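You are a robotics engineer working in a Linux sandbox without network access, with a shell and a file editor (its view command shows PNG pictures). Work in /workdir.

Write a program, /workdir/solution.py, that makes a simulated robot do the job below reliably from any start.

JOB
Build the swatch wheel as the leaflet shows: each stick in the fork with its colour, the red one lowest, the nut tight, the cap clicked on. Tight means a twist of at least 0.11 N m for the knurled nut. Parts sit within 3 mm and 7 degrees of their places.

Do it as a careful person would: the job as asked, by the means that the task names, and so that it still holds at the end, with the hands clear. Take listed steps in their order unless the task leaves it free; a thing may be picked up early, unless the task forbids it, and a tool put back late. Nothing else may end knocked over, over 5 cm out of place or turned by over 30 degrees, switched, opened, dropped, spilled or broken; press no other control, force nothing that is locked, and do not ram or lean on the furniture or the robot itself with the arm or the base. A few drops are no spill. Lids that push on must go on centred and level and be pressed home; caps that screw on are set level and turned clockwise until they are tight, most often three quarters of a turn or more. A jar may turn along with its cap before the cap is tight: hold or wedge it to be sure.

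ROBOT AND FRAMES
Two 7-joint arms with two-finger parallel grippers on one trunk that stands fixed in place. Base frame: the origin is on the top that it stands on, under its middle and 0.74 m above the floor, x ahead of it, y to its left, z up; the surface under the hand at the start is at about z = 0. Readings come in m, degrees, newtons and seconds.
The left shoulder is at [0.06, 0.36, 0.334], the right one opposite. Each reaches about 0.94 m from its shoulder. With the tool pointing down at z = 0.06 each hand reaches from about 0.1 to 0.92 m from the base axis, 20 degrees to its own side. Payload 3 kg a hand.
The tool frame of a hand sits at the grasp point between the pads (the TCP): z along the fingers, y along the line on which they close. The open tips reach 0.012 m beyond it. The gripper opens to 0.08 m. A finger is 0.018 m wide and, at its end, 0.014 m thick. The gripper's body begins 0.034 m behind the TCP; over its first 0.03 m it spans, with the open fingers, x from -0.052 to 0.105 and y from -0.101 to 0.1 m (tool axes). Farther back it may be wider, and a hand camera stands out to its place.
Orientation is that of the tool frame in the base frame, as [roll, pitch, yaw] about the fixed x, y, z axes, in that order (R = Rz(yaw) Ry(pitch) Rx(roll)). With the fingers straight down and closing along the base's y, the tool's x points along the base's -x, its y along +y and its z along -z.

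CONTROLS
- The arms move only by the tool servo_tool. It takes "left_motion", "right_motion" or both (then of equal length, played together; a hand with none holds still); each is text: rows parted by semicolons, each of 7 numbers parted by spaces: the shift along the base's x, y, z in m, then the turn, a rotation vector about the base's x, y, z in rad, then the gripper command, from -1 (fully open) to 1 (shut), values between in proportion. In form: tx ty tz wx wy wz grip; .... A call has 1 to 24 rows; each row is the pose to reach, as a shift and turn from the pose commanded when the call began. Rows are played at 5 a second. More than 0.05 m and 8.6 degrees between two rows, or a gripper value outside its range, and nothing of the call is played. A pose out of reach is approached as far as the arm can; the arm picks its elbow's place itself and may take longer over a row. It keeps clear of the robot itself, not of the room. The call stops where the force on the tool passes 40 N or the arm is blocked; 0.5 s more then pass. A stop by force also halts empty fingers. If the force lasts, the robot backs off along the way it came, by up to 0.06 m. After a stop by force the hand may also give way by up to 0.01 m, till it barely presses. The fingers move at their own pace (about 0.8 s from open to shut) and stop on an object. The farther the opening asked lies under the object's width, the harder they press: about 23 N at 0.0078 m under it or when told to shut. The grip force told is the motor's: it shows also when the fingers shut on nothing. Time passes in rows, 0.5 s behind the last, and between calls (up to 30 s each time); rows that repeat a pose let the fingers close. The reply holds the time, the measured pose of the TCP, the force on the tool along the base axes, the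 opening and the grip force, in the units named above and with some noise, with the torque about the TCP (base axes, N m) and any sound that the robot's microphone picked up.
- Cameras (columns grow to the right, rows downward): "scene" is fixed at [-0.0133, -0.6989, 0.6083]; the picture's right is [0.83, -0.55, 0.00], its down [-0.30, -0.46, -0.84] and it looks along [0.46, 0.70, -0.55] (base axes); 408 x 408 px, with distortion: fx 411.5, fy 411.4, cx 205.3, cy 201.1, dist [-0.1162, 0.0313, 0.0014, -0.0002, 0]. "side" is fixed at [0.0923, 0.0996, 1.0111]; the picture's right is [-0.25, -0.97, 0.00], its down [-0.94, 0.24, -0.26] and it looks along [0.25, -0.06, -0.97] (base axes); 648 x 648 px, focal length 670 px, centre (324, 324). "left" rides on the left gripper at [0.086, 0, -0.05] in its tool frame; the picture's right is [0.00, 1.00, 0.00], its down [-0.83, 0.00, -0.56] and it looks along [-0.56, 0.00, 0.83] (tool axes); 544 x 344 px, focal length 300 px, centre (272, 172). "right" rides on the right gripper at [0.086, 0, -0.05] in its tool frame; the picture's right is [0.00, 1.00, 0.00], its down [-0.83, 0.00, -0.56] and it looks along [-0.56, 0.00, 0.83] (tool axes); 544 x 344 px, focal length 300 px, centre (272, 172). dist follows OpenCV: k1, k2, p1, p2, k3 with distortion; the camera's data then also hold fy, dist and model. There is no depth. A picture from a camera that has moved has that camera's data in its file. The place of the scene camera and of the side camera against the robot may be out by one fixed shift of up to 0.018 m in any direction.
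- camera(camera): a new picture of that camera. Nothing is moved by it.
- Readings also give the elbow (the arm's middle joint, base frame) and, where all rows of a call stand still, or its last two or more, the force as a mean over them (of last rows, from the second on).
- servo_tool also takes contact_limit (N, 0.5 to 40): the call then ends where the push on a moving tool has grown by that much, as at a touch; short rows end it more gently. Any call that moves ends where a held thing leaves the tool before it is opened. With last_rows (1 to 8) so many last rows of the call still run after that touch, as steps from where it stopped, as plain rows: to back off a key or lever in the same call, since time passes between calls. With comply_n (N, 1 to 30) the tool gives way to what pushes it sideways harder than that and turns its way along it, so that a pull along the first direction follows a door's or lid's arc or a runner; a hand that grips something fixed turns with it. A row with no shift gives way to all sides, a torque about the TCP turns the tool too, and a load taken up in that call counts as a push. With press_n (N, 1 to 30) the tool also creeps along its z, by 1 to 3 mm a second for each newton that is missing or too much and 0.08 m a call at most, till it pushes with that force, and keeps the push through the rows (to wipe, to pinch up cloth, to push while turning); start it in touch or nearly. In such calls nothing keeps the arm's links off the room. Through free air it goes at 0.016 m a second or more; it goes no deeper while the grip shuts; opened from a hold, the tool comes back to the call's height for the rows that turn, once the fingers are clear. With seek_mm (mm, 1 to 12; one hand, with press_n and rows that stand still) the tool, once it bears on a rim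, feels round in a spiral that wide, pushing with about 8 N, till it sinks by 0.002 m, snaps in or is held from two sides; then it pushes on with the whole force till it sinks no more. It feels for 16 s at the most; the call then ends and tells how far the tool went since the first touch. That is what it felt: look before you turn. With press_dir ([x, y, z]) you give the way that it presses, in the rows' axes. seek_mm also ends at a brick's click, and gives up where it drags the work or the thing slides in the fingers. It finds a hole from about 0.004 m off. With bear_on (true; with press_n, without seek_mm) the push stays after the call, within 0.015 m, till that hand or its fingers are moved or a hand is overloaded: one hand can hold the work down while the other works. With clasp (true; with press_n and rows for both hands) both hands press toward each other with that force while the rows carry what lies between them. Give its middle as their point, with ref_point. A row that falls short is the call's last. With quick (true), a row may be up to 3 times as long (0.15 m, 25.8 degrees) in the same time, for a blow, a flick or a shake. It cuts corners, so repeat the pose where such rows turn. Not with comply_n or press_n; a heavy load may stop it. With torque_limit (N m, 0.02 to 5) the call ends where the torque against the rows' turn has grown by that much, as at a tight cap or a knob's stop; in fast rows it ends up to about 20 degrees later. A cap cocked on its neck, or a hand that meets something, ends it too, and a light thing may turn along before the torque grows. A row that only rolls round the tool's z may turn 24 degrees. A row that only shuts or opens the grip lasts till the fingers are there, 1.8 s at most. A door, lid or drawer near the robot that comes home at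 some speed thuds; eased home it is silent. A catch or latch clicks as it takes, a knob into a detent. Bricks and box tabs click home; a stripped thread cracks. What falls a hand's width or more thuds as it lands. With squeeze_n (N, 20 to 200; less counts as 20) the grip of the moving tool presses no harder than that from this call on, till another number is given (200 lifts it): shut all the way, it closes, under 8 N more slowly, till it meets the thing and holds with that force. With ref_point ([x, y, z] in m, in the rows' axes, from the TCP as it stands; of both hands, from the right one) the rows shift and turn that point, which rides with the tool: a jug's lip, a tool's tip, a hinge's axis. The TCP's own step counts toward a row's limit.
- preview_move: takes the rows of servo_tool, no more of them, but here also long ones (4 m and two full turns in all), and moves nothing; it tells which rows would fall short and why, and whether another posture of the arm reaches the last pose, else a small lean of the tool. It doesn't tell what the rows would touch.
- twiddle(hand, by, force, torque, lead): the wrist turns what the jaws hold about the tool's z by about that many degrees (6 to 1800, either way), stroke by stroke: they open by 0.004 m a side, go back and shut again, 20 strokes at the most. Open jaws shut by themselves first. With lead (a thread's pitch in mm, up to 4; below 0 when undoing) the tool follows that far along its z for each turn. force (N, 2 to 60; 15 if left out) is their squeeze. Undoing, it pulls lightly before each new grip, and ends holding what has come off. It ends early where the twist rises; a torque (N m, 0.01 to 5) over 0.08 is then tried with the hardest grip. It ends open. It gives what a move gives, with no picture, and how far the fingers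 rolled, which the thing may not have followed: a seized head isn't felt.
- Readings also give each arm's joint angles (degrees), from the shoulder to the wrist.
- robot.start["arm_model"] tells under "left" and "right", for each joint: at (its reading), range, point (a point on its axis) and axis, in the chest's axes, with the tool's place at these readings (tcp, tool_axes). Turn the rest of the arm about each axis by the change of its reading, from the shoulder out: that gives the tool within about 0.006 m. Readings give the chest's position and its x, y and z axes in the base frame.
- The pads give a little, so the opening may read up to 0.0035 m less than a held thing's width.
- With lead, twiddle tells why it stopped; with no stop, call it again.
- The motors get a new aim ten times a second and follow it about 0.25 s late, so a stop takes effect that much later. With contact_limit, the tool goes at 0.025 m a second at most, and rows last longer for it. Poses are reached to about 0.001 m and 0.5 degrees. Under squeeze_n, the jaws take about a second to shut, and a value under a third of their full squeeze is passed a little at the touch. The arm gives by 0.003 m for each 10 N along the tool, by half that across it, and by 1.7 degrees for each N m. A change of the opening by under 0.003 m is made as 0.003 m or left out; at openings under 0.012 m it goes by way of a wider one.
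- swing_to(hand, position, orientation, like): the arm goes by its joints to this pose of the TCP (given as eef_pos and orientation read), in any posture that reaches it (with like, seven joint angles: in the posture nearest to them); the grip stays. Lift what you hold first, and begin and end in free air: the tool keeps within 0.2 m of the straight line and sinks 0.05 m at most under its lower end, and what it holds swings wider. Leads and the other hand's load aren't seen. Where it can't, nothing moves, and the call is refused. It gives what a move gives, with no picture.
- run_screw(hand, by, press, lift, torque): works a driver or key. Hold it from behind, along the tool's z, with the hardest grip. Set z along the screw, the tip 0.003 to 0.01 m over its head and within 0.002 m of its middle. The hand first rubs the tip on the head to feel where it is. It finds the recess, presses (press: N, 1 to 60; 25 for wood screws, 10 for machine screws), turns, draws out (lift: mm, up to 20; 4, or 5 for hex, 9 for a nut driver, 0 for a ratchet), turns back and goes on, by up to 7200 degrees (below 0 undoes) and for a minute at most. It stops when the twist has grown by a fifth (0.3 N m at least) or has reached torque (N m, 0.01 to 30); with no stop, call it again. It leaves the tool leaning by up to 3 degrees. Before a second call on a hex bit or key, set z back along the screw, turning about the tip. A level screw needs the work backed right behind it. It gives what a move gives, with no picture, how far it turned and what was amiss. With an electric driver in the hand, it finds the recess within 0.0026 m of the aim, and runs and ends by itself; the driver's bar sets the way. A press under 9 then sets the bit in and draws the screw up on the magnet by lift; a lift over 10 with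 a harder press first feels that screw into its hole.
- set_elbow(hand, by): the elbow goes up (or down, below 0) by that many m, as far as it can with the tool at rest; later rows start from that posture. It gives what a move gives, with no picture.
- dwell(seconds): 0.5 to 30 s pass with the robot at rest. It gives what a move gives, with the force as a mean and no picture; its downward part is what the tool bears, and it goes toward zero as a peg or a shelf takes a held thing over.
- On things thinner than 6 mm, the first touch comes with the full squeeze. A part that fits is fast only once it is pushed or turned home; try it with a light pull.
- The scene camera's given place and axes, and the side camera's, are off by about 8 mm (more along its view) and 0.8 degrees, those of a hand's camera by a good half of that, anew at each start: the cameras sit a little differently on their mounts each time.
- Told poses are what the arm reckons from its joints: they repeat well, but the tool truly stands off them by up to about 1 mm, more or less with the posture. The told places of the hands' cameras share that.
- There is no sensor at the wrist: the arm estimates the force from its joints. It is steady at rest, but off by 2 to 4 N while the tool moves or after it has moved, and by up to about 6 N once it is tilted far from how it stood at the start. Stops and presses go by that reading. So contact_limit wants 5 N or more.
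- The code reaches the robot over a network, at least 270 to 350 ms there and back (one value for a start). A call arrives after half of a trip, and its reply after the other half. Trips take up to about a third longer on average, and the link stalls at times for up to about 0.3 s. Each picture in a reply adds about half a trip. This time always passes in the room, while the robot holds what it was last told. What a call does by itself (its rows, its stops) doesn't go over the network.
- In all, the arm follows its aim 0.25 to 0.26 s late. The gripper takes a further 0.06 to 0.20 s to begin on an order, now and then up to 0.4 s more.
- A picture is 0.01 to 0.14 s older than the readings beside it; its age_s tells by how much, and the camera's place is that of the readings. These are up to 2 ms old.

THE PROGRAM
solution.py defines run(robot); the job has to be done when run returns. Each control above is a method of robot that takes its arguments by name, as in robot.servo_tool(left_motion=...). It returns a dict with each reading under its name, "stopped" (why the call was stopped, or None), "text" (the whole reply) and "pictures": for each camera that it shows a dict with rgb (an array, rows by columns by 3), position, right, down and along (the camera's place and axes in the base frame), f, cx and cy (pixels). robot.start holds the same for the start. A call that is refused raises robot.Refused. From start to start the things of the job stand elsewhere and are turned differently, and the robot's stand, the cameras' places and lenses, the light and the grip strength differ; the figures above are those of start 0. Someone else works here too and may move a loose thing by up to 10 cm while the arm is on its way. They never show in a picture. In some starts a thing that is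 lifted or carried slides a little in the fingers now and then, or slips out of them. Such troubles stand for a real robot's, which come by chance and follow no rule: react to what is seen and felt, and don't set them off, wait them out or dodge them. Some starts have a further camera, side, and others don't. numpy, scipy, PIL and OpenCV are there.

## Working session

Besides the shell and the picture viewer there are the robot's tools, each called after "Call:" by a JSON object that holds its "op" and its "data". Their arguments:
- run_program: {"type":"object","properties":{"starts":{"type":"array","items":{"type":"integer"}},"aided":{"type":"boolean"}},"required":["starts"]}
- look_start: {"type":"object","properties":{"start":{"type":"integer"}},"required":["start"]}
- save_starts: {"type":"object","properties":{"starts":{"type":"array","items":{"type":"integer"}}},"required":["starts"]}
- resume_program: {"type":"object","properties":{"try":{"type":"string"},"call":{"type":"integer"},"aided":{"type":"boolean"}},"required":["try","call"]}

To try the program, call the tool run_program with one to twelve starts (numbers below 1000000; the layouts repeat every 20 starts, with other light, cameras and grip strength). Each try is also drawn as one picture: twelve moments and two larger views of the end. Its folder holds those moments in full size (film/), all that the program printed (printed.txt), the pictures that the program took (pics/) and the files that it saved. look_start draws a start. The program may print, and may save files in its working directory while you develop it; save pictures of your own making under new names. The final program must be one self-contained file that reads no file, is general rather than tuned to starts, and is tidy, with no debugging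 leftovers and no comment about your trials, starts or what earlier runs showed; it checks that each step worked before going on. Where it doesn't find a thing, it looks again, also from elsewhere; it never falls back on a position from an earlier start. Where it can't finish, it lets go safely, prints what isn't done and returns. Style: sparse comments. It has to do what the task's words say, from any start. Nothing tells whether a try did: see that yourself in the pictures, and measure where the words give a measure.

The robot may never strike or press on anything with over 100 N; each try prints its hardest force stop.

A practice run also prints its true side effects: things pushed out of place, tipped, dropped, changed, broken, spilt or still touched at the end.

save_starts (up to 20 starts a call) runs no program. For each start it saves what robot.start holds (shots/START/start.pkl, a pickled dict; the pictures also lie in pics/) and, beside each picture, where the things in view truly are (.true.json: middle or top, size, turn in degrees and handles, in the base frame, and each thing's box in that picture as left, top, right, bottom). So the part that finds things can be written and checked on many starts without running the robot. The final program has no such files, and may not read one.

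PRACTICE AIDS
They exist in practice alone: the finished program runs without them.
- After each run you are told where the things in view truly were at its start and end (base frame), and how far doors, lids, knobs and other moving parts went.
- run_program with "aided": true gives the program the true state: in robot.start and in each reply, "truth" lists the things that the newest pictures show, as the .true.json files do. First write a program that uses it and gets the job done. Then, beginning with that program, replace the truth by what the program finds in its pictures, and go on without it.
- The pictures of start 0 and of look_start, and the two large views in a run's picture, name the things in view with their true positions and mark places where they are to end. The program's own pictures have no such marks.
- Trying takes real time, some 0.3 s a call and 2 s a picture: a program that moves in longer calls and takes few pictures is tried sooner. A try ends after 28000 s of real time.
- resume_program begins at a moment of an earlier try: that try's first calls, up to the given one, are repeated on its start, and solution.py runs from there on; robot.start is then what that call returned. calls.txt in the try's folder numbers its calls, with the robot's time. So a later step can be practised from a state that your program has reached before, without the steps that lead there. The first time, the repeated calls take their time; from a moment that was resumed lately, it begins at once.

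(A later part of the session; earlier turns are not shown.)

```bash
cd /workdir; cat src/3_things.py src/4_strays.py
```

```text
def fork_yaw(k):
    return -k * FORK_STEP


def seat(k):
    """The place of stick k in the base's frame, whose x points at the red fork."""
    return placed((0, 0, FIRST_LEVEL + k * STICK_T), fork_yaw(k))


DOTS = np.array([apply(turn('z', fork_yaw(k)), (DOT_CIRCLE, 0, PLATE_TOP)) for k in range(13)])


def behind_stick(points, eye, stick, half_width=0.009):
    P, e = apply(inv(stick), points), apply(inv(stick), eye)
    hit = P + (e - P) * (P[:, 2] / (P[:, 2] - e[2]))[:, None]
    return (P[:, 2] < 0) & (abs(hit[:, 1]) < half_width) & (hit[:, 0] > -0.01) & (hit[:, 0] < TIP_END)


def behind_forks(points, eye):
    heights = np.arange(0.0, 0.05, 0.002)
    P = points[:, None] + (eye - points)[:, None] * (heights[:, None] / (eye - points)[:, None, 2:])
    steps = -np.degrees(np.arctan2(P[..., 1], P[..., 0])) / FORK_STEP
    radius = length(P[..., :2])
    return ((abs(radius - FORK_R) < 0.0042) & (abs(steps - steps.round()) < 0.35) &
            (P[..., 2] < FIRST_LEVEL + 0.0105 + steps.round() % 13 * STICK_T)).any(1)


def base_outline(eye, sticks=()):
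    """In the base's frame, less what the forks and these sticks hide."""
    rows = np.vstack([rim(PLATE_R, 0.0006, 0.01, eye, -1, 160)] +
                     [circle(DOT_R, PLATE_TOP, 1, 28, dot[:2]) for dot in DOTS])
    hidden = behind_forks(rows[:, :3], eye)
    for stick in sticks:
        hidden |= behind_stick(rows[:, :3], eye, stick)
    return rows[~hidden]


def fit_base(view, guess, sticks=(), loose=False):
    """The base's pose from its rim and dots. With loose, the camera's place is in doubt too."""
    spread = (0.01, 0.01, 0.01, 0.7, 0.7, 4) if loose else (0.005, 0.005, 0.001, 0.03, 0.03, 3)
    return fit_outline([view], partial(base_outline, sticks=sticks), guess, spread, (8, 5, 3, 2, 1.5))


def find_base_near(view, guess, sticks=(), loose=False, reach=0.024):
    """First its place, by the rim alone, then its turn."""
    eye = view.eye_in(guess)
    for span in (reach, reach / 8):
        poses = [shift(*step) @ guess for step in grid(*[np.linspace(-span, span, 41)] * 2, [0])]
        blur = max(1, span / 25 * view.focal[0] / length(eye))
        guess = poses[outline_scores(view, rim(PLATE_R, 0.0006, 0.01, eye, -1, 160), poses, blur).argmax()]
    fits = [fit_base(view, guess @ turn('z', yaw), sticks, loose) for yaw in (0, -3, 3, -6, 6, -9, 9)]
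    return max(fits, key=lambda f: f[1] - 0.003 * abs(wrap(yaw_of(f[0]) - yaw_of(guess))))


def disc_mean(image, outer, inner=0.0, weights=None):
    n = int(np.ceil(outer))
    r = np.hypot(*np.mgrid[-n:n + 1, -n:n + 1])
    kernel = ((r <= outer) & (r >= inner)).astype(np.float32)
    kernel /= kernel.sum()
    if weights is None:
        return cv2.filter2D(image, -1, kernel)
    return cv2.filter2D(image * weights, -1, kernel) / np.maximum(cv2.filter2D(weights, -1, kernel), 0.02)


def peaks_of(score, floor, radius, most):
    score, found = score.copy(), []
    while len(found) < most and score.max() > floor:
        i, j = np.unravel_index(score.argmax(), score.shape)
        found.append((i, j))
        cv2.circle(score, (int(j), int(i)), int(radius), float(floor) - 1, -1)
    return found


def find_base(view):
    """The base anywhere in the picture: a dark plate with the ring of coloured dots."""
    cell = 0.003
    points, rgb, seen = view.plan(PLATE_TOP, cell)
    light, seen = np.log(rgb.mean(-1) + 10), seen.astype(np.float32)
    score = (disc_mean(light, 0.11 / cell, 0.094 / cell, seen) - disc_mean(light, 0.086 / cell, 0, seen))
    score *= disc_mean(seen, 0.088 / cell) > 0.6
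    wanted = np.log(np.array(list(COLOURS.values())) + 0.05)
    wanted -= wanted.mean(0)
    spots, yaws = DOTS * [1.03, 1.03, 1], range(0, 360, 3)
    rings = np.array([apply(turn('z', yaw), spots) for yaw in yaws])
    best = 0.5, None
    for i, j in peaks_of(score, 0.15, 0.08 / cell, 3):
        middle = points[i, j] * [1, 1, 0]
        centres = middle + grid(*[np.arange(-0.015, 0.016, 0.003)] * 2, [0])
        colours, shown = view.colours(centres[:, None, None] + rings, 1.0)
        shown &= [~behind_forks(spots, view.eye_in(placed(middle, yaw))) for yaw in yaws]
        got = np.log(colours + 10)
        got = (got - (got * shown[..., None]).sum(2, keepdims=True) /
               np.maximum(shown.sum(2), 1)[..., None, None]) * shown[..., None]
        match = (got * wanted).sum((2, 3)) / np.sqrt((got ** 2).sum((2, 3)) * (wanted ** 2).sum() + 1e-6)
        c, a = np.unravel_index(match.argmax(), match.shape)
        if match[c, a] > best[0]:
            best = match[c, a], placed(centres[c], yaws[a])
    if best[1] is None:
        return None
    base, share = fit_base(view, best[1], loose=True)
    return base if share > 0.6 else None


def stick_outline(eye):
    """In the stick's frame: the origin is in the hole, x runs toward the coloured tip."""
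    if eye[2] < 0:
        return stick_outline(eye * (1, -1, -1)) * (1, -1, -1, 1, -1, -1, 1)
    half = STICK_T / 2 - 0.0002
    ring = rim(RING_R, -half, half, eye, 1, 44)
    rows = [ring[ring[:, 0] < 0.003], rim(HOLE_R, -half, half, eye, -1, 24, bore=True)]
    for side in (-1, 1):
        z = -half if side * eye[1] > STICK_W / 2 else half
        rows.append(grid(np.arange(0.008, 0.08, 0.004), [side * STICK_W / 2], [z], [-side], [0], [0], [1]))
    oval = circle(1.0, 0.001, 0, 28)
    oval[:, :2] = oval[:, :2] * [0.019, 0.0072] + [TIP_END - 0.019, 0]
    oval[:, 4] *= 0.0072 / 0.019
    return np.vstack(rows + [oval[oval[:, 0] > 0.088]])


def ring_outline(eye):
    """The ring end of a stick in the hand, whose shadow may make it darker than what lies below."""
    rows = stick_outline(eye)
    return rows[rows[:, 0] < 0.03] * [1, 1, 1, 1, 1, 1, 0]


def tip_colour(view, stick):
    """The tip's colour against the shaft's white, or None where it is out of sight."""
    tip, seen = view.colours(apply(stick, grid(np.arange(0.092, 0.111, 0.002), (-0.002, 0, 0.002), [0.002])))
    shaft, shown = view.colours(apply(stick, grid(np.arange(0.01, 0.08, 0.002), (-0.002, 0, 0.002), [0.001])))
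    if seen.mean() < 0.5 or shown.mean() < 0.3:
        return None
    return np.median(tip[seen], 0) / np.percentile(shaft[shown], 65, axis=0)


def shows_its_back(view, stick):
    """Whether the shaft is blank where the name would be."""
    along, across = np.arange(0.014, 0.076, 0.0005), np.arange(-0.002, 0.0021, 0.001)
    rgb, seen = view.colours(apply(stick, grid(along, across, [0.001])), 0.7)
    light = np.log(rgb.mean(-1) + 10).reshape(len(along), -1)
    marks = cv2.morphologyEx(light, cv2.MORPH_BLACKHAT, np.ones((21, 1)))
    dbg('lettering', np.percentile(marks, 94), seen.all())
    return seen.all() and np.percentile(marks, 94) < 0.035


def colour_gaps(colour):
    step = np.log((colour + 0.15) / (np.array(list(COLOURS.values())) + 0.15))
    return length(step - 0.4 * step.mean(1, keepdims=True))


def find_ridges(view):
    """Long white strips in the picture: a point of each, on the racks' level, and its heading."""
    cell = 0.0015
    points, rgb, seen = view.plan(RACK_LEVEL, cell)
    white = np.log(rgb.min(-1) + 20).astype(np.float32)
    white = np.where(seen, white, np.median(white[seen]))
    u, v = np.mgrid[-26:27, -26:27] * cell
    score, angle = np.zeros_like(white), np.zeros_like(white)
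    for yaw in range(0, 180, 6):
        c, s = np.cos(np.radians(yaw)), np.sin(np.radians(yaw))
        band = np.clip((0.004 - abs(v * c - u * s)) / cell, 0, 1) * (abs(u * c + v * s) < 0.036)
        mean = cv2.filter2D(white, -1, (band / band.sum()).astype(np.float32))
        flanks = [cv2.warpAffine(mean, np.array([[1, 0, d * c], [0, 1, -d * s]]), mean.shape[::-1],
                                 borderMode=cv2.BORDER_REPLICATE) for d in (-0.011 / cell, 0.011 / cell)]
        ridge = mean - np.maximum(*flanks)
        angle[ridge > score] = yaw
        score = np.maximum(score, ridge)
    return [(points[i, j], angle[i, j]) for i, j in peaks_of(score * seen, 0.06, 0.015 / cell, 70)]


def find_sticks(view):
    """The sticks in the racks: (pose, tip colour)."""
    slides = [turn('z', a) @ shift(x) for x in np.arange(-0.08, -0.005, 0.001) for a in (-2, 0, 2)]
    found = []
    for point, heading in find_ridges(view):
        if any(behind_stick(view.at_level(point, -0.01)[None], view.eye, T, 0.005)[0] for T, _ in found):
            continue
        trials = []
        for yaw in (heading, heading + 180):
            poses = placed(point, yaw) @ slides
            scores = outline_scores(view, stick_outline(view.eye_in(poses[-2])), poses)
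            trials.append((scores.max(), poses[scores.argmax()]))
        best, guess = max(trials, key=lambda t: t[0])
        if best > 0.3:
            stick, share = fit_outline([view], stick_outline, guess, (0.003, 0.003, 0.0007, 0.3, 0.5, 3), (3, 3, 2, 1.5))
            colour = tip_colour(view, stick)
            if share > 0.78 and colour is not None:
                found.append((stick, colour))
    return found


def unrolled(stick):
    return placed(stick[:3, 3], yaw_of(stick)) @ spin((0, -np.arcsin(stick[2, 0]), 0))


def is_flat(stick):
    return abs(stick[2, 1]) < 0.15


def part_outline(kind, eye, bore=True):
    """In the part's frame: the origin is in the middle of its underside, z runs along its bore."""
    rows, (radius, height) = [silhouette(PROFILES[kind], eye)], PROFILES[kind][-1]
    if kind != 'cap' and eye[2] > height + 0.3 * length(eye):
        top = circle(radius - 0.0001, height, count=48)
        rows.append(top[((eye - top[:, :3])[:, :2] * top[:, :2]).sum(1) > 0.002 * radius])
        if bore:
            rows.append(circle(0.0027, height - (0 if kind == 'nut' else 0.0006), -1, 24))
    return np.vstack(rows)


def middle_of(name, T):
    return apply(T, STICK_MIDDLE if name in COLOURS else (0, 0, HEIGHT[name] / 2))


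def points_of(name):
    """Points round a thing, in its own frame."""
    if name in COLOURS:
        return grid(np.linspace(-RING_R, TIP_END, 12), (-0.006, 0.006), [-STICK_T / 2])
    return np.vstack([circle(radius, z, count=12)[:, :3] for radius, z in PROFILES[name]])


def lying(kind, point, yaw):
    """The pose of a part on its side, with its top toward yaw."""
    return placed((point[0], point[1], RADIUS[kind]), yaw) @ turn('y', 90) @ shift(z=-HEIGHT[kind] / 2)


def is_upright(T):
    return T[2, 2] > 0.8


def at_rest(name, T):
    """How a thing will lie once it is let go at T, just over the top."""
    if name in COLOURS:
        return placed((*T[:2, 3], TABLE_LEVEL), yaw_of(T))
    if is_upright(T):
        return shift(*T[:2, 3])
    return lying(name, middle_of(name, T), np.degrees(np.arctan2(T[1, 2], T[0, 2])))


def plainly_resting(name, T):
    """T made exact, where the thing lies flat on the top or in a rack; else None."""
    if name in PROFILES:
        is_down = lowest(T, points_of(name)) < PROFILES[name][0][1] + 0.003
        return at_rest(name, T) if is_down and not 0.2 < abs(T[2, 2]) < 0.98 and T[2, 2] > -0.5 else None
    for level, slack in ((TABLE_LEVEL, (0.003, 0.0055)), (RACK_LEVEL, 0.0015)):  # face down, it rests on its thick tip
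        if is_flat(T) and (abs(apply(T, [(0, 0, 0), (0.1, 0, 0)])[:, 2] - level) < slack).all():
            return placed((*T[:2, 3], level), yaw_of(T))
    return None


def find_blobs(view):
    """Small things alone on the top: their places, and the logarithm of their colour against it."""
    cell = 0.0015
    points, rgb, seen = view.plan(BLOB_LEVEL, cell)
    log = np.log(rgb + 5)
    soft = cv2.GaussianBlur(log, (0, 0), 1.2)
    ring = np.array([np.roll(soft, (round(i), round(j)), (0, 1)) for i, j in circle(0.022 / cell, 0, count=12)[:, :2]])
    around = np.median(ring, 0)
    uneven = np.sort(length(ring - around), 0)[7]
    tint = around - np.log(TABLE_TINT)
    step = disc_mean(log, 0.007 / cell) - around
    light = step.mean(-1)
    score = length(step - light[..., None]) + 0.3 * abs(light)
    score *= ((uneven < 0.3) & (tint.std(-1) < 0.075) & (tint.mean(-1) > np.median(log[seen]) - 0.75) &
              (disc_mean(seen.astype(np.float32), 0.013 / cell) > 0.99))
    return [(points[i, j], step[i, j]) for i, j in peaks_of(score, 0.08, 0.02 / cell, 25)]


def looks_like(kind, step):
    """Whether a part may have this colour, given as a logarithm against that of the top."""
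    red, yellow, light = step[..., 0] - step[..., 1], step[..., 1] - step[..., 2], step.mean(-1)
    brass = (red > 0.2) & (yellow > 0.3)
    pale = (abs(red - 0.17) < 0.13) & (abs(yellow - 0.31) < 0.29) & ~brass
    return {'collar': pale & ((light > 0) | (yellow < 0.25)), 'washer': (red > 0.3) & (abs(yellow) < 0.17),
            'nut': brass | (pale & (light > 0)), 'cap': (red < -0.1) & (yellow > 0.1) & (light < -0.1)}[kind]


def stances_of(kind, point, level=0.0):
    """How a part may rest under this point, on that level."""
    on_its_side = [lying(kind, point, yaw) for yaw in range(0, 360, 10 if kind == 'cap' else 20)]
    return shift(z=level) @ ([shift(*point[:2])] + on_its_side)


def locate_part(view, kind, stances, reach=0.006):
    """Fits a part near the best of these poses on the top: (quality, pose), the best first."""
    pixel = length(view.eye - stances[0][:3, 3]) / view.focal[0]
    offsets = grid(*[np.arange(-reach, reach + 0.001, 0.0012)] * 2, [0])
    trials, fits = [], []
    for stance in stances:
        poses = np.repeat(stance[None], len(offsets), 0)
        poses[:, :3, 3] += offsets
        scores = outline_scores(view, part_outline(kind, view.eye_in(stance)), poses, max(0.8, 0.0005 / pixel))
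        trials.append((scores.max() + upright_bonus(kind, stance), poses[scores.argmax()]))
    for _, guess in sorted(trials, key=lambda t: -t[0]):
        if len(fits) < 3 and all(guess[:3, 2] @ T[:3, 2] < 0.8 for _, T in fits):
            spread = (0.002, 0.002, 0.0003, 0.1, 0.1, 0.1) if is_upright(guess) else (0.0003, 0.002, 0.002, 8, 0.2, 0.1)
            reaches = np.maximum(np.array([0.0015, 0.001, 0.0007, 0]) / pixel, 1.5)
            T, share = fit_outline([view], partial(part_outline, kind), guess, spread, reaches)
            fits.append(((share + outline_scores(view, part_outline(kind, view.eye_in(T)), [T])[0]) / 2, T))
    return sorted(fits, key=lambda f: -f[0] - upright_bonus(kind, f[1]))


def shows_its_boss(view, nut):
    """Whether the nut's upper face has the step that belongs on its underside."""
    rings = [circle(radius, HEIGHT['nut'])[:, :3] for radius in np.arange(0.0045, 0.0101, 0.0005)]
    light = np.log(view.colours(apply(nut, rings), 0.7)[0].mean(-1) + 10)
    dbg('boss', np.median(abs(light - np.linspace(light[0], light[-1], len(light))).max(0)))
    return np.median(abs(light - np.linspace(light[0], light[-1], len(light))).max(0)) > 0.07


def upright_bonus(kind, T):
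    return 0.1 * (kind != 'cap' and is_upright(T))


def find_parts(view, is_free):
    """Small parts in the picture, where is_free(point) holds: (quality, pose, kind)."""
    found = []
    for point, step in find_blobs(view):
        fits = [locate_part(view, kind, stances_of(kind, point))[0] + (kind,)
                for kind in PROFILES if looks_like(kind, step) and is_free(point)]
        found += sorted(fits, key=lambda f: f[0] + upright_bonus(f[2], f[1]))[-1:]
    return [(quality, T, kind) for quality, T, kind in found if is_free(np.r_[middle_of(kind, T)[:2], BLOB_LEVEL])]


def part_on_pin(view, kind, base):
    """How high a part sits on the pin, and the share of its outline that was met."""
    outline_from = partial(part_outline, kind, bore=False)
    poses = [base @ shift(z=z) for z in np.arange(HOME_LEVEL[kind] - 0.002, PIN_TOP + 0.002, 0.0005)]
    scores = [outline_scores(view, outline_from(view.eye_in(T)), [T])[0] for T in poses]
    T, share = fit_outline([view], outline_from, poses[np.argmax(scores)], (0.0003, 0.0003, 0.002, 0.1, 0.1, 0.1))
    _, green, blue = np.median(view.colours(apply(T, circle(0.008, HEIGHT[kind])[:, :3]))[0], 0)
    is_washer = blue > 1.1 * green
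    return (inv(base) @ T)[2, 3], 0.0 if kind == 'nut' and is_washer else share


def stick_in_fork(view, k, base):
    """Whether stick k lies in its fork. Its ring may still hang on the pin: the washer takes it down."""
    place = base @ seat(k)
    lifts = grid(np.arange(0, 0.04, 0.0015), np.arange(0, 0.016, 0.0015), (-1.4, -0.7, 0, 0.7, 1.4))
    poses = [place @ placed((0, 0, ring), yaw) @ spin((0, (ring - fork) / FORK_R, 0)) for ring, fork, yaw in lifts]
    scores = outline_scores(view, stick_outline(view.eye_in(place)), poses)
    dbg('seated', lifts[scores.argmax()] * [1e3, 1e3, 1], scores[lifts[:, 1] < 0.005].max(), scores.max())
    return scores[lifts[:, 1] < 0.005].max() > max(0.55, scores.max() - 0.05)


def is_seated(stick, k, base):
    """Whether a stick at this pose has its ring on the pin and lies in fork k."""
    ring, shaft = apply(inv(base @ seat(k)) @ stick, [(0, 0, 0), (FORK_R, 0, 0)])
    return length(ring[:2]) < 0.003 and abs(shaft[1]) < 0.003 and abs(shaft[2]) < 0.004


def find_leaflet(views, base):
    """The middle of the leaflet's lower edge, with x pointing to its back."""
    across, back = np.arange(-0.55, 0.55, 0.004), np.arange(0.08, 0.4, 0.002)
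    best = 0.12, None
    for yaw in range(-36, 37):
        frame = placed(base[:3, 3], yaw)
        points = apply(frame, grid(back, across, [0.0])).reshape(len(back), len(across), 3)
        total, count = 0, 1e-3
        for view in views:
            rgb, seen = view.colours(points, 0.8)
            log = np.log(rgb + 10)
            paper = np.clip((log[..., 0] - log[..., 2] + 0.17) / 0.15, -1, 1)
            paper[log[..., 0] - log[..., 2] > 0.25] = -0.5
            total, count = total + paper * seen, count + seen
        paper = (total / count).astype(np.float32)
        band = cv2.blur(paper, (1, 5))
        edge = np.minimum(np.roll(band, -3, 0), -np.roll(band, 3, 0))
        score = cv2.blur(edge, (int(LEAFLET_W / 0.004), 1), borderType=cv2.BORDER_CONSTANT)[5:-5]
        i, j = np.unravel_index(score.argmax(), score.shape)
        if score[i, j] > best[0]:
            best = score[i, j], frame @ shift(back[i + 5], across[j], -base[2, 3])
    return best[1]


SHADES = {**COLOURS, 'shaft': (1, 1, 1), 'plate': (.2, .2, .21), 'wood': (.71, .58, .42), 'pin': (.7, .7, .71),
          'collar': (.72, .72, .73), 'washer': (1.02, .72, .86), 'nut': (.78, .61, .31), 'cap': (.22, .36, .31),
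          'top': (.67, .78, .89)}
KINDS, WHITE = list(SHADES), np.array([1.23, 1.31, 1.34])  # WHITE: against the top's mean shade


def span(low, high):
    return np.linspace(low, high, round((high - low) / 0.001) + 1)


def disc(radius, levels):
    P = grid(span(-radius, radius), span(-radius, radius), levels)
    return P[length(P[:, :2]) <= radius]


# A cloud has a row for each square mm of a surface: its point, its normal and its kind.
def cloud(points, kind, normal=(0, 0, 0)):
    return np.c_[points, np.zeros_like(points) + normal, np.full(len(points), KINDS.index(kind))]


def stick_cloud(colour):
    rows = []
    for x, side in grid(span(-RING_R, TIP_END), (-1, 1)):
        half = np.sqrt(max(RING_R ** 2 - x ** 2, (0 < x < 0.09) * STICK_W ** 2 / 4, 0.0072 ** 2 - (0.38 * (x - 0.1)) ** 2))
        face, kind = grid([x], span(-half, half), [side * 0.0008]), colour if x > 0.085 else 'shaft'
        rows += [cloud(face[length(face) > HOLE_R], kind, (0, 0, side)),
                 cloud(grid([x], [side * half], (-0.0005, 0.0005)), kind, (0, side, 0))]
    return np.vstack(rows)


def part_cloud(kind):
    radii, levels = np.transpose(PROFILES[kind])
    wall = np.vstack([circle(np.interp(z, levels, radii), z, count=round(radii[0] * 6283))[:, :3]
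                      for z in span(levels[0], levels[-1])])
    return np.vstack([cloud(wall, kind, wall * (1, 1, 0) / radii[0]), cloud(disc(radii[0], levels[:1]), kind, (0, 0, -1)),
                      cloud(disc(radii[-1], levels[-1:]), kind, (0, 0, 1))])


def base_cloud():
    plate = [disc(PLATE_R - 0.001, [PLATE_TOP - 0.0004])] + [circle(PLATE_R, z, count=560)[:, :3] for z in span(0, 0.01)]
    rows = [cloud(np.vstack(plate), 'plate'), cloud(disc(0.0026, span(PLATE_TOP, PIN_TOP)), 'pin')]
    for k, colour in enumerate(ORDER):
        fork = grid(FORK_R + np.array([-0.003, 0, 0.003]), span(-0.009, 0.009), span(PLATE_TOP - seat(k)[2, 3], 0.008))
        rows += [cloud(apply(seat(k), fork[(fork[:, 2] < -0.001) | (abs(fork[:, 1]) > 0.0064)]), 'plate'),
                 cloud(DOTS[k] + disc(DOT_R, [0]), 'shaft'), cloud(DOTS[k] + disc(DOT_R - 0.001, [0.0002]), colour)]
    return np.vstack(rows)


def rack_cloud():
    rails = [grid(span(x - 0.004, x + 0.004), span(-0.02, 0.02), (-0.008, -0.005, -0.001)) for x in RAILS]
    return cloud(np.vstack(rails + [grid(span(-0.008, 0.095), span(-0.02, 0.02), [-0.011])]), 'wood')


CLOUDS = {'base': base_cloud(), 'rack': rack_cloud(),
          **{name: stick_cloud(name) if name in COLOURS else part_cloud(name) for name in PARTS}}


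def render(view, scene):
    """For each pixel, the height and the kind of what is known to be there."""
    u, v = view.project(scene[:, :3]).round().astype(int).T
    code = np.full(view.rgb.shape[:2], KINDS.index('top'), np.float32)
    inside = (u >= 0) & (u < code.shape[1]) & (v >= 0) & (v < code.shape[0])
    np.maximum.at(code, (v[inside], u[inside]), (scene[inside, 2] * 1e4).round() * 32 + scene[inside, 6])
    size = int(0.0012 * view.focal[0] / (view.eye[2] - 0.05) + 2.5) | 1
    code = cv2.morphologyEx(code, cv2.MORPH_CLOSE, np.ones((size, size)))
    return code // 32 * 1e-4, (code % 32).astype(int)


class Clues:
    """Where a picture looks more like a sought thing than like what is known to be there."""

    def __init__(self, view, name, scene, leaflet):
        def misfit(kind):
            wanted = np.log(np.array(SHADES[kind]) * WHITE * level + 8)
            step = log - wanted.astype(np.float32)
            light, vivid = step.mean(-1), length(wanted - wanted.mean() - np.log(WHITE / WHITE.mean()))
            slack = 0.04 + 0.22 * vivid * (kind != 'top') + 1.2 / (rgb.mean(-1) + 8)
            return (length(step - light[..., None]) / slack) ** 2 + ((light + 0.1) / 0.36) ** 2

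        heights, kinds = render(view, scene)
        self.view, view.cover = view, cv2.dilate(heights, np.ones((3, 3)))
        rgb, clear = view.image(0.7), view.open_area()
        leaflet = leaflet[apply(inv(view.camera), leaflet)[:, 2] > 0.02]
        if len(leaflet):
            cv2.fillConvexPoly(clear, cv2.convexHull(view.project(leaflet).astype(np.int32)), 0)
        log, known = np.log(rgb + 8), np.full(kinds.shape, 9, np.float32)
        top = (kinds == KINDS.index('top')) & (clear > 0) & (abs(log[..., 2] - log[..., 0] - 0.33) < 0.12)
        level = np.median(rgb[top] if top.sum() > 500 else rgb)
        for kind in np.unique(kinds):
            near = cv2.dilate((kinds == kind).astype(np.uint8), np.ones((3, 3))) > 0
            known[near] = np.minimum(known, misfit(KINDS[kind]))[near]
        self.heights, self.pixel, self.maps, self.soft = heights, view.eye[2] / view.focal[0], {}, {}
        too_wide = np.ones([int((0.022 if name in COLOURS else 0.036) / self.pixel)] * 2)
        for kind in np.unique(CLOUDS[name][:, 6]):
            likeness = (np.tanh((known - misfit(KINDS[int(kind)])) / 4) * clear).astype(np.float32)
            self.maps[kind] = likeness - 2 * np.maximum(cv2.morphologyEx(likeness, cv2.MORPH_OPEN, too_wide), 0)

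    def at(self, P, kind, blur):
        """From -1 (surely not) to 1 for each point; 0 where it is hidden."""
        if (kind, blur) not in self.soft:
            self.soft[kind, blur] = cv2.GaussianBlur(self.maps[kind], (0, 0), max(0.5, blur / self.pixel))
        uv = self.view.project(P)
        return sample(self.soft[kind, blur], uv) * np.clip((P[..., 2] - sample(self.heights, uv)) / 0.002 + 1, 0, 1)


def support(clues, name, poses, blur):
    """For each pose, how many square mm of the thing the pictures bear out, less what they belie."""
    rows, total = CLOUDS[name][::11], 0
    for kind in np.unique(rows[:, 6]):
        points, normals = rows[rows[:, 6] == kind, :3], rows[rows[:, 6] == kind, 3:6]
        P = points @ poses[:, :3, :3].transpose(0, 2, 1) + poses[:, None, :3, 3]
        for clue in clues:
            back = np.einsum('nij,ni->nj', poses[:, :3, :3], clue.view.eye - P.mean(1))
            total = total + (clue.at(P, kind, blur) * np.maximum(back @ normals.T, 0)).sum(1) / length(back)
    return 11 * total / len(clues)


def poses_from(points, rotations):
    T = np.tile(np.eye(4), (len(points), 1, 1))
    T[:, :3, :3], T[:, :3, 3] = rotations.as_matrix(), points
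    return T


def improve(clues, name, poses):
    """Keeps ever fewer of the best poses and betters them by ever smaller random steps: (pose, support)."""
    random, middle = np.random.default_rng(0), shift(*middle_of(name, np.eye(4)))
    levers = (0.006, 0.05, 0.05) if name in COLOURS else (0.008, 0.008, 1)
    corners = np.c_[points_of(name), np.ones(len(points_of(name)))][::5].T
    for keep, size in ((30, 0.004), (12, 0.002), (5, 0.001), (1, 0.0005)):
        poses, kept = poses[np.argsort(-support(clues, name, poses, size / 2))], []
        while len(poses) and len(kept) < keep:
            kept.append(poses[0])
            poses = poses[abs((poses - poses[0]) @ corners).max((1, 2)) > 2 * size]
        poses, count = np.array(kept), 240 // len(kept) + 6
        for _ in range(8):
            steps = random.normal(0, size, (len(poses) * count, 6)) * random.integers(2, size=(len(poses) * count, 6))
            steps[::count] = 0
            trials = np.repeat(poses, count, 0) @ middle @ poses_from(steps[:, :3], Rotation.from_rotvec(steps[:, 3:] / levers))
            scores = support(clues, name, trials @ inv(middle), size / 2).reshape(-1, count)
            poses = trials[count * np.arange(len(poses)) + scores.argmax(1)] @ inv(middle)
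    return poses[0], scores.max()


def guesses(clues, name, places):
    """Poses through those of these places on which the pictures agree."""
    random, count = np.random.default_rng(0), 20000 if name in COLOURS else 1500
    kind, blur = (KINDS.index('shaft'), 0.0015) if name in COLOURS else (KINDS.index(name), 0.004)
    votes = sum(clue.at(places, kind, blur) for clue in clues)
    best = np.argsort(-votes)[:1500]
    weights = np.maximum(votes[best] - 0.3 * votes.max(), 1e-6)
    a, b = places[random.choice(best, (2, count), p=weights / weights.sum())]
    if name in PROFILES:
        tilts = random.choice([0, 0, 90], count) + random.normal(0, 12, count)
        turns = Rotation.from_euler('ZY', np.c_[random.uniform(0, 360, count), tilts], degrees=True)
        return poses_from(a, turns) @ shift(z=-HEIGHT[name] / 2)
    pairs = np.argsort(abs(length(b - a) - 0.052) > 0.038, kind='stable')[:4000]
    a, way = a[pairs], (b - a)[pairs] + 1e-6
    along, rolls = way / length(way)[:, None], random.uniform(-1.6, 1.6, len(a)) * (random.random(len(a)) < 0.6)
    turns = Rotation.from_euler('ZYX', np.c_[np.arctan2(along[:, 1], along[:, 0]), -np.arcsin(along[:, 2]), rolls])
    return poses_from(a - along * (random.random(len(a)) * (0.09 - length(way)) - 0.005)[:, None], turns)


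def settle(views, name, guess):
    """Fits the outline near a guess, which may be upside down or, for a part, turned any way: (pose, share met)."""
    if name in COLOURS:
        guess = guess @ turn('x', 180 * (guess[2, 2] < 0))
        return fit_outline(views, stick_outline, guess, (0.002, 0.001, 0.0015, 15, 1.5, 1), (3, 3, 2, 1.5))
    middle = middle_of(name, guess)
    starts = [shift(*(middle - middle_of(name, T))) @ T for T in (guess, guess @ turn('x', 180), *stances_of(name, middle))]
    fits = [fit_outline(views, partial(part_outline, name), T, (0.0015, 0.0015, 0.0015, 6, 6, 0.1), (4, 3, 2, 1.5))
            for T in starts]
    return max(fits, key=lambda f: f[1])
```

```bash
cd /workdir; cat src/5_arm.py
```

```text
FINGER_POINTS, ANY = 22, 'any'
PALM = np.vstack([grid(np.linspace(-0.018, 0.018, 5), np.linspace(-0.1, 0.1, 17), [-0.035]),
                  grid((-0.03, 0.03), np.linspace(-0.1, 0.1, 9), (-0.06, -0.08, -0.1)),
                  grid([-0.052], (-0.02, 0, 0.02), (-0.043, -0.063, -0.083)),
                  grid([0.09], (-0.02, 0, 0.02), [-0.046]), grid([0.105], (-0.02, 0, 0.02), [-0.068]),
                  grid((0.05, 0.072), (-0.02, 0.02), [-0.06])])


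def fingertips(opening):
    across = opening / 2 + np.array([0, 0.007, 0.014])
    return grid((-0.009, 0, 0.009), np.r_[across, -across], [FINGER_TIP])


def hand_body(T, opening, load=None):
    """Spheres (centre, radius) that outline the hand; the first FINGER_POINTS are its fingers."""
    knuckles = grid((-0.011, 0.011), (-opening / 2 - 0.024, opening / 2 + 0.024), [-0.015])
    points = np.vstack([fingertips(opening), knuckles, PALM] + ([] if load is None else [load]))
    return np.vstack([np.c_[apply(T, points), np.zeros(len(points))],
                      np.c_[apply(T, grid([0], [0], (-0.13, -0.2, -0.25))), np.full(3, 0.052)]])


def hand_gaps(P, opening, inner=0.0):
    """How far points in the tool's frame are from the hand and its way in, while the fingers close to inner."""
    x, y, back = P[:, 0], abs(P[:, 1]), FINGER_TIP - P[:, 2]
    thickness = np.interp(back, (0.016, 0.034), (0.0148, 0.027))
    fingers = [-back, abs(x) - 0.009 - 0.04 * back, inner / 2 - y, y - opening / 2 - thickness]
    body = [0.044 - back, abs(x) - np.minimum(0.4 * back + 0.004, 0.034), y - 0.103]
    mount = [np.interp(x, (-0.03, 0.03, 0.06, 0.075), (0.053, 0.07, 0.07, 0.056)) - back, abs(x - 0.0265) - 0.081, y - 0.024]
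    return np.min([np.max(sides, 0) for sides in (fingers, body, mount)], 0)


def hand_passes(scene, poses, opening, inner=0.0):
    """Whether the hand can shift from pose to pose without meeting these points."""
    floor = min(lowest(T, np.vstack([fingertips(opening), PALM])) for T in poses)
    P = apply(inv(poses[0]), scene[scene[:, 2] > floor + 0.001])
    for start, end in itertools.pairwise(apply(inv(poses[0]), [T[:3, 3] for T in poses])):
        far, gone = length(end - start) + 1e-6, 0.0
        while gone < far:
            gap = hand_gaps(P - end + (end - start) * gone / far, opening, inner).min(initial=1)
            if gap < -0.001:
                return False
            gone += max(gap, 0.003)
    return True


def above(T, rise=0.1):
    """A tool pose drawn back from T, upward and the way that the hand leans."""
    return shift(*(-0.9 * rise * T[:2, 2]), rise) @ T


def way_in(T):
    """The poses by which the hand comes to T among other things: last along its fingers."""
    back = T @ shift(z=-0.05)
    return [above(back, 0.07), back, T]


def box_gap(P, poses, low, high):
    """How far each point is from the nearest of some like boxes that stand at these poses."""
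    T = inv(np.array(list(poses) + [shift(z=-9)]))
    local = P @ T[:, :3, :3].transpose(0, 2, 1) + T[:, None, :3, 3]
    return np.maximum(low - local, local - high).max(2).min(0)


class Arm:
    """One arm: its readings, its kinematics, its moves and its camera."""

    def __init__(self, robot, side):
        self.robot, self.side = robot, side
        self.outward = 1 if side == 'left' else -1
        model, chest = robot.start['arm_model'][side], np.array(robot.start['chest position'])
        self.zero, self.limits = np.array(model['at'], float), np.array(model['range'], float)
        self.pivots, self.axes = model['point'] + chest, np.array(model['axis'], float)
        self.axes /= length(self.axes)[:, None]
        self.rest = shift(*(model['tcp'] + chest))
        self.rest[:3, :3] = Rotation.from_matrix(np.transpose(model['tool_axes'])).as_matrix()
        self.shoulder, self.heard_click = self.pivots[0], False
        self.read(robot.start)
        self.aim, self.opening = self.pose.copy(), 0.08
        picture = robot.start['pictures'][side]
        camera = shift(*picture['position'])
        camera[:3, :3] = Rotation.from_matrix(np.c_[picture['right'], picture['down'], picture['along']]).as_matrix()
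        self.mount = inv(self.pose) @ camera
        self.gains, self.finger_margin = np.ones(3, np.float32), 60
        self.holds, self.held, self.grasp = None, None, None
        self.home = placed((0.28, 0.42 * self.outward, 0.7), -45 * self.outward) @ pointing_down()
        self.home_joints = self.postures(self.home)[0][0]
        self.home_body = self.body(self.home_joints, 0.08)

    def read(self, reply):
        key = self.side + '_'
        self.pose = shift(*reply[key + 'eef_pos'])
        self.pose[:3, :3] = Rotation.from_euler('xyz', reply[key + 'orientation'], degrees=True).as_matrix()
        self.joints = np.array(reply[key + 'joint angles'], float)
        self.width = reply[key + 'gripper_width']
        self.heard_click |= any(sound in str(reply.get('heard')) for sound in ('snap', 'click'))
        dbg(' ', self.side[0], self.pose[:3, 3] * 1e3, 'w', self.width, 'F', np.array(reply[key + 'contact_force']), 'q', self.joints, reply.get('stopped') or '')
        return reply

    def forward(self, joints):
        T, pivots, axes = np.eye(4), [], []
        for axis, point, angle in zip(self.axes, self.pivots, np.radians(joints - self.zero)):
            pivots.append(T[:3, :3] @ point + T[:3, 3])
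            axes.append(T[:3, :3] @ axis)
            S = spin(axis * angle)
            S[:3, 3] = point - S[:3, :3] @ point
            T = T @ S
        return T @ self.rest, np.array(pivots), np.array(axes)

    def solve(self, T, joints):
        """The easiest posture for T near these joints, and its strain; None if T is out of reach."""
        low, high = self.limits.T
        room = np.array([20, 15, 20, 10, 20, 18, 14])
        ease = np.array([0, 0, 1 / 50, 0, 1 / 80, 0, 0])
        q = np.clip(joints, low + 2, high - 2)
        for _ in range(40):
            now, pivots, axes = self.forward(q)
            miss = np.r_[(T[:3, 3] - now[:3, 3]) * 5000, cv2.Rodrigues(T[:3, :3] @ now[:3, :3].T)[0][:, 0] * 1500]
            J = np.radians(np.c_[np.cross(axes, now[:3, 3] - pivots) * 5000, axes * 1500].T)
            excess = (q - np.clip(q, low + room, high - room)) / room * 2.5
            firm = (excess != 0) / room * 2.5
            step = np.linalg.solve(J.T @ J + np.diag(ease ** 2 + firm ** 2 + 2e-4),
                                   J.T @ miss - ease ** 2 * q - firm * excess)
            q = q + step / max(1, abs(step).max() / 20)
            if abs(step).max() < 0.05:
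                break
        if length(miss) > 5 or (q < low + 2.5).any() or (q > high - 2.5).any():
            return None
        return q, float(((ease * q) ** 2).sum() + (excess ** 2).sum())

    def postures(self, T):
        """Elbow-up postures for T, the easiest first."""
        wrist = apply(T, (0, 0, -0.2)) - self.shoulder
        seed = np.array([np.degrees(np.arctan2(wrist[1], wrist[0])) * self.axes[0, 2], 0, 0, 130, 0, 50, 0])
        now, _, axes = self.forward(seed)
        heading = T[:3, 0] - T[2, 0] * T[:3, 2] / T[2, 2] if abs(T[2, 2]) > 0.3 else T[:3, 0]
        roll = (np.degrees(np.arctan2(heading[1], heading[0])) - yaw_of(now)) * np.sign(axes[6, 2])
        middle = self.limits[6].mean()
        roll = middle + wrap(roll - middle)
        found = []
        for swivel, laps in itertools.product((0, -50, 50), (0, -np.sign(roll - middle))):
            if abs(roll + 360 * laps - middle) < 225 and not (found and found[0][1] < 0.5):
                result = self.solve(T, seed + [-swivel, 0, swivel, 0, 0, 0, roll + 360 * laps])
                if result and all(abs(result[0] - q).max() > 10 for q, _ in found):
                    found.append(result)
        return sorted(found, key=lambda f: f[1])

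    def body(self, joints, opening, load=None):
        """Spheres (centre, radius) that outline the arm from the elbow on, and what it holds."""
        T, pivots, axes = self.forward(joints)
        forearm = np.vstack([np.linspace(pivots[3], pivots[5], 5), pivots[5] - 0.07 * axes[5]])
        return np.vstack([hand_body(T, opening, load), np.c_[forearm, np.full(6, 0.07)]])

    @property
    def load(self):
        return None if self.holds is None else apply(self.held, points_of(self.holds))

    def move(self, T=None, opening=None, step=0.04, rest=1, **options):
        """A straight move. Gives the reason if it was stopped."""
        T = self.aim if T is None else T
        self.opening = self.opening if opening is None else opening
        grip = 1 - self.opening / 0.04
        while True:
            way, roll = T[:3, 3] - self.aim[:3, 3], rotvec(T @ inv(self.aim))
            count = int(max(1, np.ceil(length(way) / step), np.ceil(np.degrees(length(roll)) / 8)))
            parts = [k / count for k in range(1, min(count, 24 - rest) + 1)]
            rows = [np.r_[way * f, roll * f, grip] for f in parts + parts[-1:] * rest]
            motion = '; '.join(' '.join('%.6f' % v for v in row) for row in rows)
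            stopped = self.read(self.robot.servo_tool(**{self.side + '_motion': motion}, **options))['stopped']
            self.aim[:3, :3] = spin(rows[-1][3:6])[:3, :3] @ self.aim[:3, :3]
            self.aim[:3, 3] += rows[-1][:3]
            if stopped or 'press_n' in options or length(self.aim[:3, 3] - self.pose[:3, 3]) > 0.004:
                self.aim = self.pose.copy()
                return stopped or (None if 'press_n' in options else 'fell short')
            if parts[-1] == 1:
                return None

    def go_on(self, T, **options):
        """A straight move that has to arrive."""
        stopped = self.move(T, **options)
        if stopped:
            raise Trouble('the %s hand did not get through: %s' % (self.side, stopped))

    def touch(self, T, step):
        """Goes toward T until the fingers rest on something, and takes the push off them."""
        self.move(T, step=step, contact_limit=6)
        self.move(shift(*(self.pose - self.aim)[:3, 3]) @ self.aim)

    def rise(self):
        if self.aim[2, 3] < 0.1:
            self.move(above(self.aim, 0.12 - self.aim[2, 3]))

    def back_out(self):
        for T in way_in(self.aim)[1::-1]:
            self.move(T, step=0.01)

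    def swings(self, start, end):
        """Cuts a way by the joints into swings in which the tool keeps near a straight line."""
        path = np.array([self.forward(q)[0][:3, 3] for q in np.linspace(start, end, 9)])
        line = np.linspace(path[0], path[-1], 9)
        if length(path - line).max() < 0.12 and path[:, 2].min() > line[:, 2].min() - 0.02:
            return [end]
        return self.swings(start, (start + end) / 2) + self.swings((start + end) / 2, end)

    def swing(self, T, joints):
        angles = Rotation.from_matrix(T[:3, :3]).as_euler('xyz', degrees=True)
        stopped = self.read(self.robot.swing_to(hand=self.side, position=T[:3, 3].tolist(),
                                                orientation=angles.tolist(), like=joints.tolist()))['stopped']
        self.aim = (self.pose if stopped else T).copy()
        if stopped:
            raise Trouble('the %s arm was stopped on its way: %s' % (self.side, stopped))

    def twiddle(self, degrees):
        """Screws on what is between the fingers. Tells whether the twist rose to TIGHT."""
        reply = self.robot.twiddle(hand=self.side, by=float(degrees), force=12, torque=TIGHT, lead=PITCH * 1e3)
        self.read(reply)
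        dbg('twiddle', degrees, reply.get('fingers rolled'), reply.get('strokes'))
        self.aim, self.opening = self.pose.copy(), self.width
        return 'torque asked' in (reply['stopped'] or '')

    def look(self):
        view = View(self.robot.camera(camera=self.side)['pictures'][self.side], self)
        dbg_view(view)
        return view


class Room:
    """Where things are, and what the arms have to keep clear of."""

    def __init__(self, arms):
        self.arms = arms
        self.base, self.leaflet, self.racks, self.loose, self.stack = None, None, [], {}, 0
        self.on_pin, self.astray = {}, set()  # the heights of the fitted parts; what lies awkwardly
        self.parked, self.last, self.random = set(), arms[0], np.random.default_rng(0)

    def other(self, arm):
        return self.arms[arm is self.arms[0]]

    @property
    def seats(self):
        return [seat(k) for k in range(self.stack)]

    def placed_sticks(self):
        return [self.base @ T for T in self.seats]

    def loose_sticks(self, but=None):
        return [T for name, T in self.loose.items() if name in COLOURS and name != but]

    def scene(self, but):
        """A cloud of all that is known to be there, but one thing."""
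        things = [('base', self.base), *zip(ORDER, self.placed_sticks()), *self.loose.items()]
        things += [('rack', T) for T in self.racks] + [(kind, self.base @ shift(z=z)) for kind, z in self.on_pin.items()]
        return np.vstack([np.c_[apply(T, CLOUDS[name][:, :3]), CLOUDS[name][:, 3:]] for name, T in things if name != but])

    def leaflet_face(self):
        if self.leaflet is None:
            return np.zeros((0, 3))
        up, across = grid(np.linspace(0, 1, 15), np.linspace(-1, 1, 15)).T
        return apply(self.leaflet, np.c_[up * LEAFLET_DEPTH - 0.006, across * (LEAFLET_W / 2 + 0.007), up * LEAFLET_H])

    def is_by_wheel(self, name, T):
        nearest = length((apply(T, points_of(name)) - self.base[:3, 3])[:, :2]).min()
        return nearest < (TIP_END if self.stack else PLATE_R) + 0.01

    def leaflet_gap(self, P):
        if self.leaflet is None:
            return np.maximum(P[:, 2] - LEAFLET_H - 0.02, 0.38 - P[:, 0])
        x, y, z = apply(inv(self.leaflet), P).T
        face = (z * LEAFLET_DEPTH - x * LEAFLET_H) / np.hypot(LEAFLET_H, LEAFLET_DEPTH)
        return np.max([face, abs(y) - LEAFLET_W / 2, z - LEAFLET_H - 0.01], 0)

    def wheel_gap(self, P):
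        x, y, z = apply(inv(self.base), P).T
        r = np.hypot(x, y)
        level = FIRST_LEVEL + np.round(-np.degrees(np.arctan2(y, x)) / FORK_STEP) % 13 * STICK_T
        return np.min([np.maximum(r - PLATE_R, z - PLATE_TOP), np.maximum(abs(r - FORK_R) - 0.004, z - level - 0.009),
                       np.maximum(r - 0.004, z - PIN_TOP), self.sticks_gap(P, self.placed_sticks())], 0)

    @staticmethod
    def sticks_gap(P, sticks):
        return np.min([box_gap(P, sticks, (start, -side, -1), (end, side, top)) for start, end, side, top in (
            (-RING_R, RING_R, RING_R, 0.001), (0, 0.085, STICK_W / 2, 0.001), (0.085, TIP_END, 0.0075, 0.004))], 0)

    def racks_gap(self, P):
        return np.min([box_gap(P, self.racks, (-0.008, -0.028, -1), (0.095, 0.028, -0.011))] +
                      [box_gap(P, self.racks, (x - 0.005, -0.028, -1), (x + 0.005, 0.028, -0.001)) for x in RAILS], 0)

    def things_gap(self, P, but=None):
        """The room round all that lies on the top, but one thing."""
        gaps = [self.racks_gap(P), self.sticks_gap(P, self.loose_sticks(but))]
        for kind, T in self.loose.items():
            if kind in PROFILES and kind != but:
                middle = middle_of(kind, T)
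                gaps.append(np.maximum(length(P[:, :2] - middle[:2]) - 0.015, P[:, 2] - middle[2] - 0.011))
        return np.min(gaps if self.base is None else gaps + [self.wheel_gap(P)], 0)

    def robot_gap(self, arm, spheres, swinging=False):
        """The room round the post in the middle and round the stands of both arms."""
        x, y, z, radius = spheres.T
        gaps = [np.max([x - 0.078, abs(y) - 0.028, abs(z - 0.09) - 0.017], 0) - 0.004,
                np.hypot(x + 0.18 * np.clip(z - 0.11, 0, 1), y) - np.interp(z, (0.08, 0.12), (0.06, 0.045))]
        for other in self.arms:
            stand = np.interp(z, (0.02, 0.045, 0.2, 0.26), (0.09, 0.108, 0.112, 0.13))
            if other is arm:
                stand -= np.select([radius > 0.06, radius > 0], [0.078, 0.008], 0.015)
            elif swinging:
                stand += np.interp(z + radius, (0.08, 0.14), (0, 0.055))
            gaps.append(np.maximum(length(spheres[:, :2] - other.shoulder[:2]) - stand, z - 0.42))
        return np.min(gaps, 0)

    def clearance(self, arm, spheres, beside, target=None):
        """The least room left round an arm's body, beyond the margins.

        beside is the other arm's body. With a target the fingers are reaching in; without, the arm swings.
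        With the target ANY, the hand's room among the things has been seen to already.
        """
        P, radius = spheres[:, :3], spheres[:, 3]
        reach = [T[:2, 3] for T in self.racks + list(self.loose.values())] + [(0, 0)]
        walls = np.maximum((0.74, 0.62), np.max(reach, 0) + (0.1, 0.16))
        margin = np.full(len(P), 0.004 if target else 0.008)
        margin[:FINGER_POINTS] *= target is None
        gaps = [P[:, 2] - margin / 2, self.things_gap(P, target) - margin + (target == ANY) * (radius == 0),
                self.leaflet_gap(P) - (0.003 if target else 0.01),
                (walls - P[:, :2]).min(1), self.robot_gap(arm, spheres, target is None),
                (length(P[:, None] - beside[:, :3]) - beside[:, 3]).min(1) - 0.04]
        return float((np.min(gaps, 0) - radius).min())

    def reach(self, arm, poses, opening, target=None):
        """The posture for the first of these poses from which all of them are in reach and clear.

        Gives it with its cost, or None.
        """
        best, beside = None, self.other(arm).home_body
        targets, hands = [None] + [target] * len(poses), [hand_body(T, opening) for T in poses]
        if any(self.clearance(arm, hand, beside, s) < 0 for hand, s in list(zip(hands, targets))[::-1]):
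            return None
        tight = min((self.robot_gap(arm, hand) - hand[:, 3]).min() for hand in hands)
        narrow = min((self.leaflet_gap(hand[:, :3]) - hand[:, 3]).min() for hand in hands)
        far = length(poses[0][:2, 3] - arm.shoulder[:2])
        extra = 100 * max(0.0, 0.02 - tight) + 800 * max(0.0, 0.01 - narrow) + 5 * max(0.0, far - 0.55)
        for first, _ in arm.postures(poses[0]):
            q, cost = first, 0.0
            for T, s in zip(poses, targets):
                result = arm.solve(T, q)
                if not result or self.clearance(arm, arm.body(result[0], opening), beside, s) < 0:
                    break
                q, cost = result[0], max(cost, result[1])
            else:
                if best is None or cost + extra < best[1]:
                    best = first, cost + extra
        return best

    def route(self, arm, end, direct):
        """A clear way to a posture, as a list of postures; failing the direct one, by random ones between."""
        def room(q):
            body = arm.body(q, arm.opening, load)
            return min(self.clearance(arm, body, beside), body[:FINGER_POINTS, 2].min() - floor)

        def is_clear(a, b):
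            count = int(abs(b - a).max() / 5) + 4
            postures, least = np.linspace(a, b, count), np.linspace(min(0, room(a)), min(0, room(b)), count) - 0.002
            return all(room(postures[i]) > least[i] for i in self.random.permutation(count))

        start, load, beside = arm.joints, arm.load, self.other(arm).body(self.other(arm).joints, 0.08)
        floor = min(0.085, *(arm.forward(q)[0][2, 3] - 0.035 for q in (start, end)))
        if direct and is_clear(start, end):
            return [end]
        heads, tails = [], []
        for stray in np.linspace(0.2, 1.2, 500):
            via = start + self.random.random() * (end - start)
            via = via + stray * (self.random.random() * (arm.home_joints - via) + self.random.normal(0, 15, 7))
            if np.min([via - arm.limits[:, 0], arm.limits[:, 1] - via]) > 10 and room(via) > 0.005:
                head, tail = is_clear(start, via), is_clear(via, end)
                if head and tail:
                    return [via, end]
                for a, b in [(via, q) for q in tails[-8:] if head] + [(q, via) for q in heads[-8:] if tail]:
                    if is_clear(a, b):
                        return [a, b, end]
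                heads, tails = heads + [via] * head, tails + [via] * tail
        raise Trouble('the %s arm finds no clear way' % arm.side)

    def travel(self, arm, T, joints):
        """Brings the tool through free air to T, in that posture."""
        for attempt in range(8):
            route = self.route(arm, joints, direct=not attempt)
            dbg('route', len(route)) if len(route) > 1 else 0
            try:
                for q in [q for leg in zip([arm.joints] + route, route) for q in arm.swings(*leg)]:
                    arm.swing(T if q is joints else arm.forward(q)[0], q)
                return
            except arm.robot.Refused as refusal:
                dbg('refused', refusal)
                reason = refusal
        raise Trouble('the %s arm cannot swing there: %s' % (arm.side, reason))

    def park(self, arm):
        if arm not in self.parked:
            arm.rise()
            self.travel(arm, arm.home, arm.home_joints)
            self.parked.add(arm)

    def go(self, arm, T, joints=None, alone=True):
        """Takes the arm to T; with alone, the other one gets out of its way first."""
        if joints is None:
            found = self.reach(arm, [T], arm.opening)
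            if found is None:
                raise Trouble('a place is out of reach of the %s arm' % arm.side)
            joints = found[0]
        if alone:
            self.park(self.other(arm))
        self.parked.discard(arm)
        self.last = arm
        arm.rise()
        self.travel(arm, T, joints)
```

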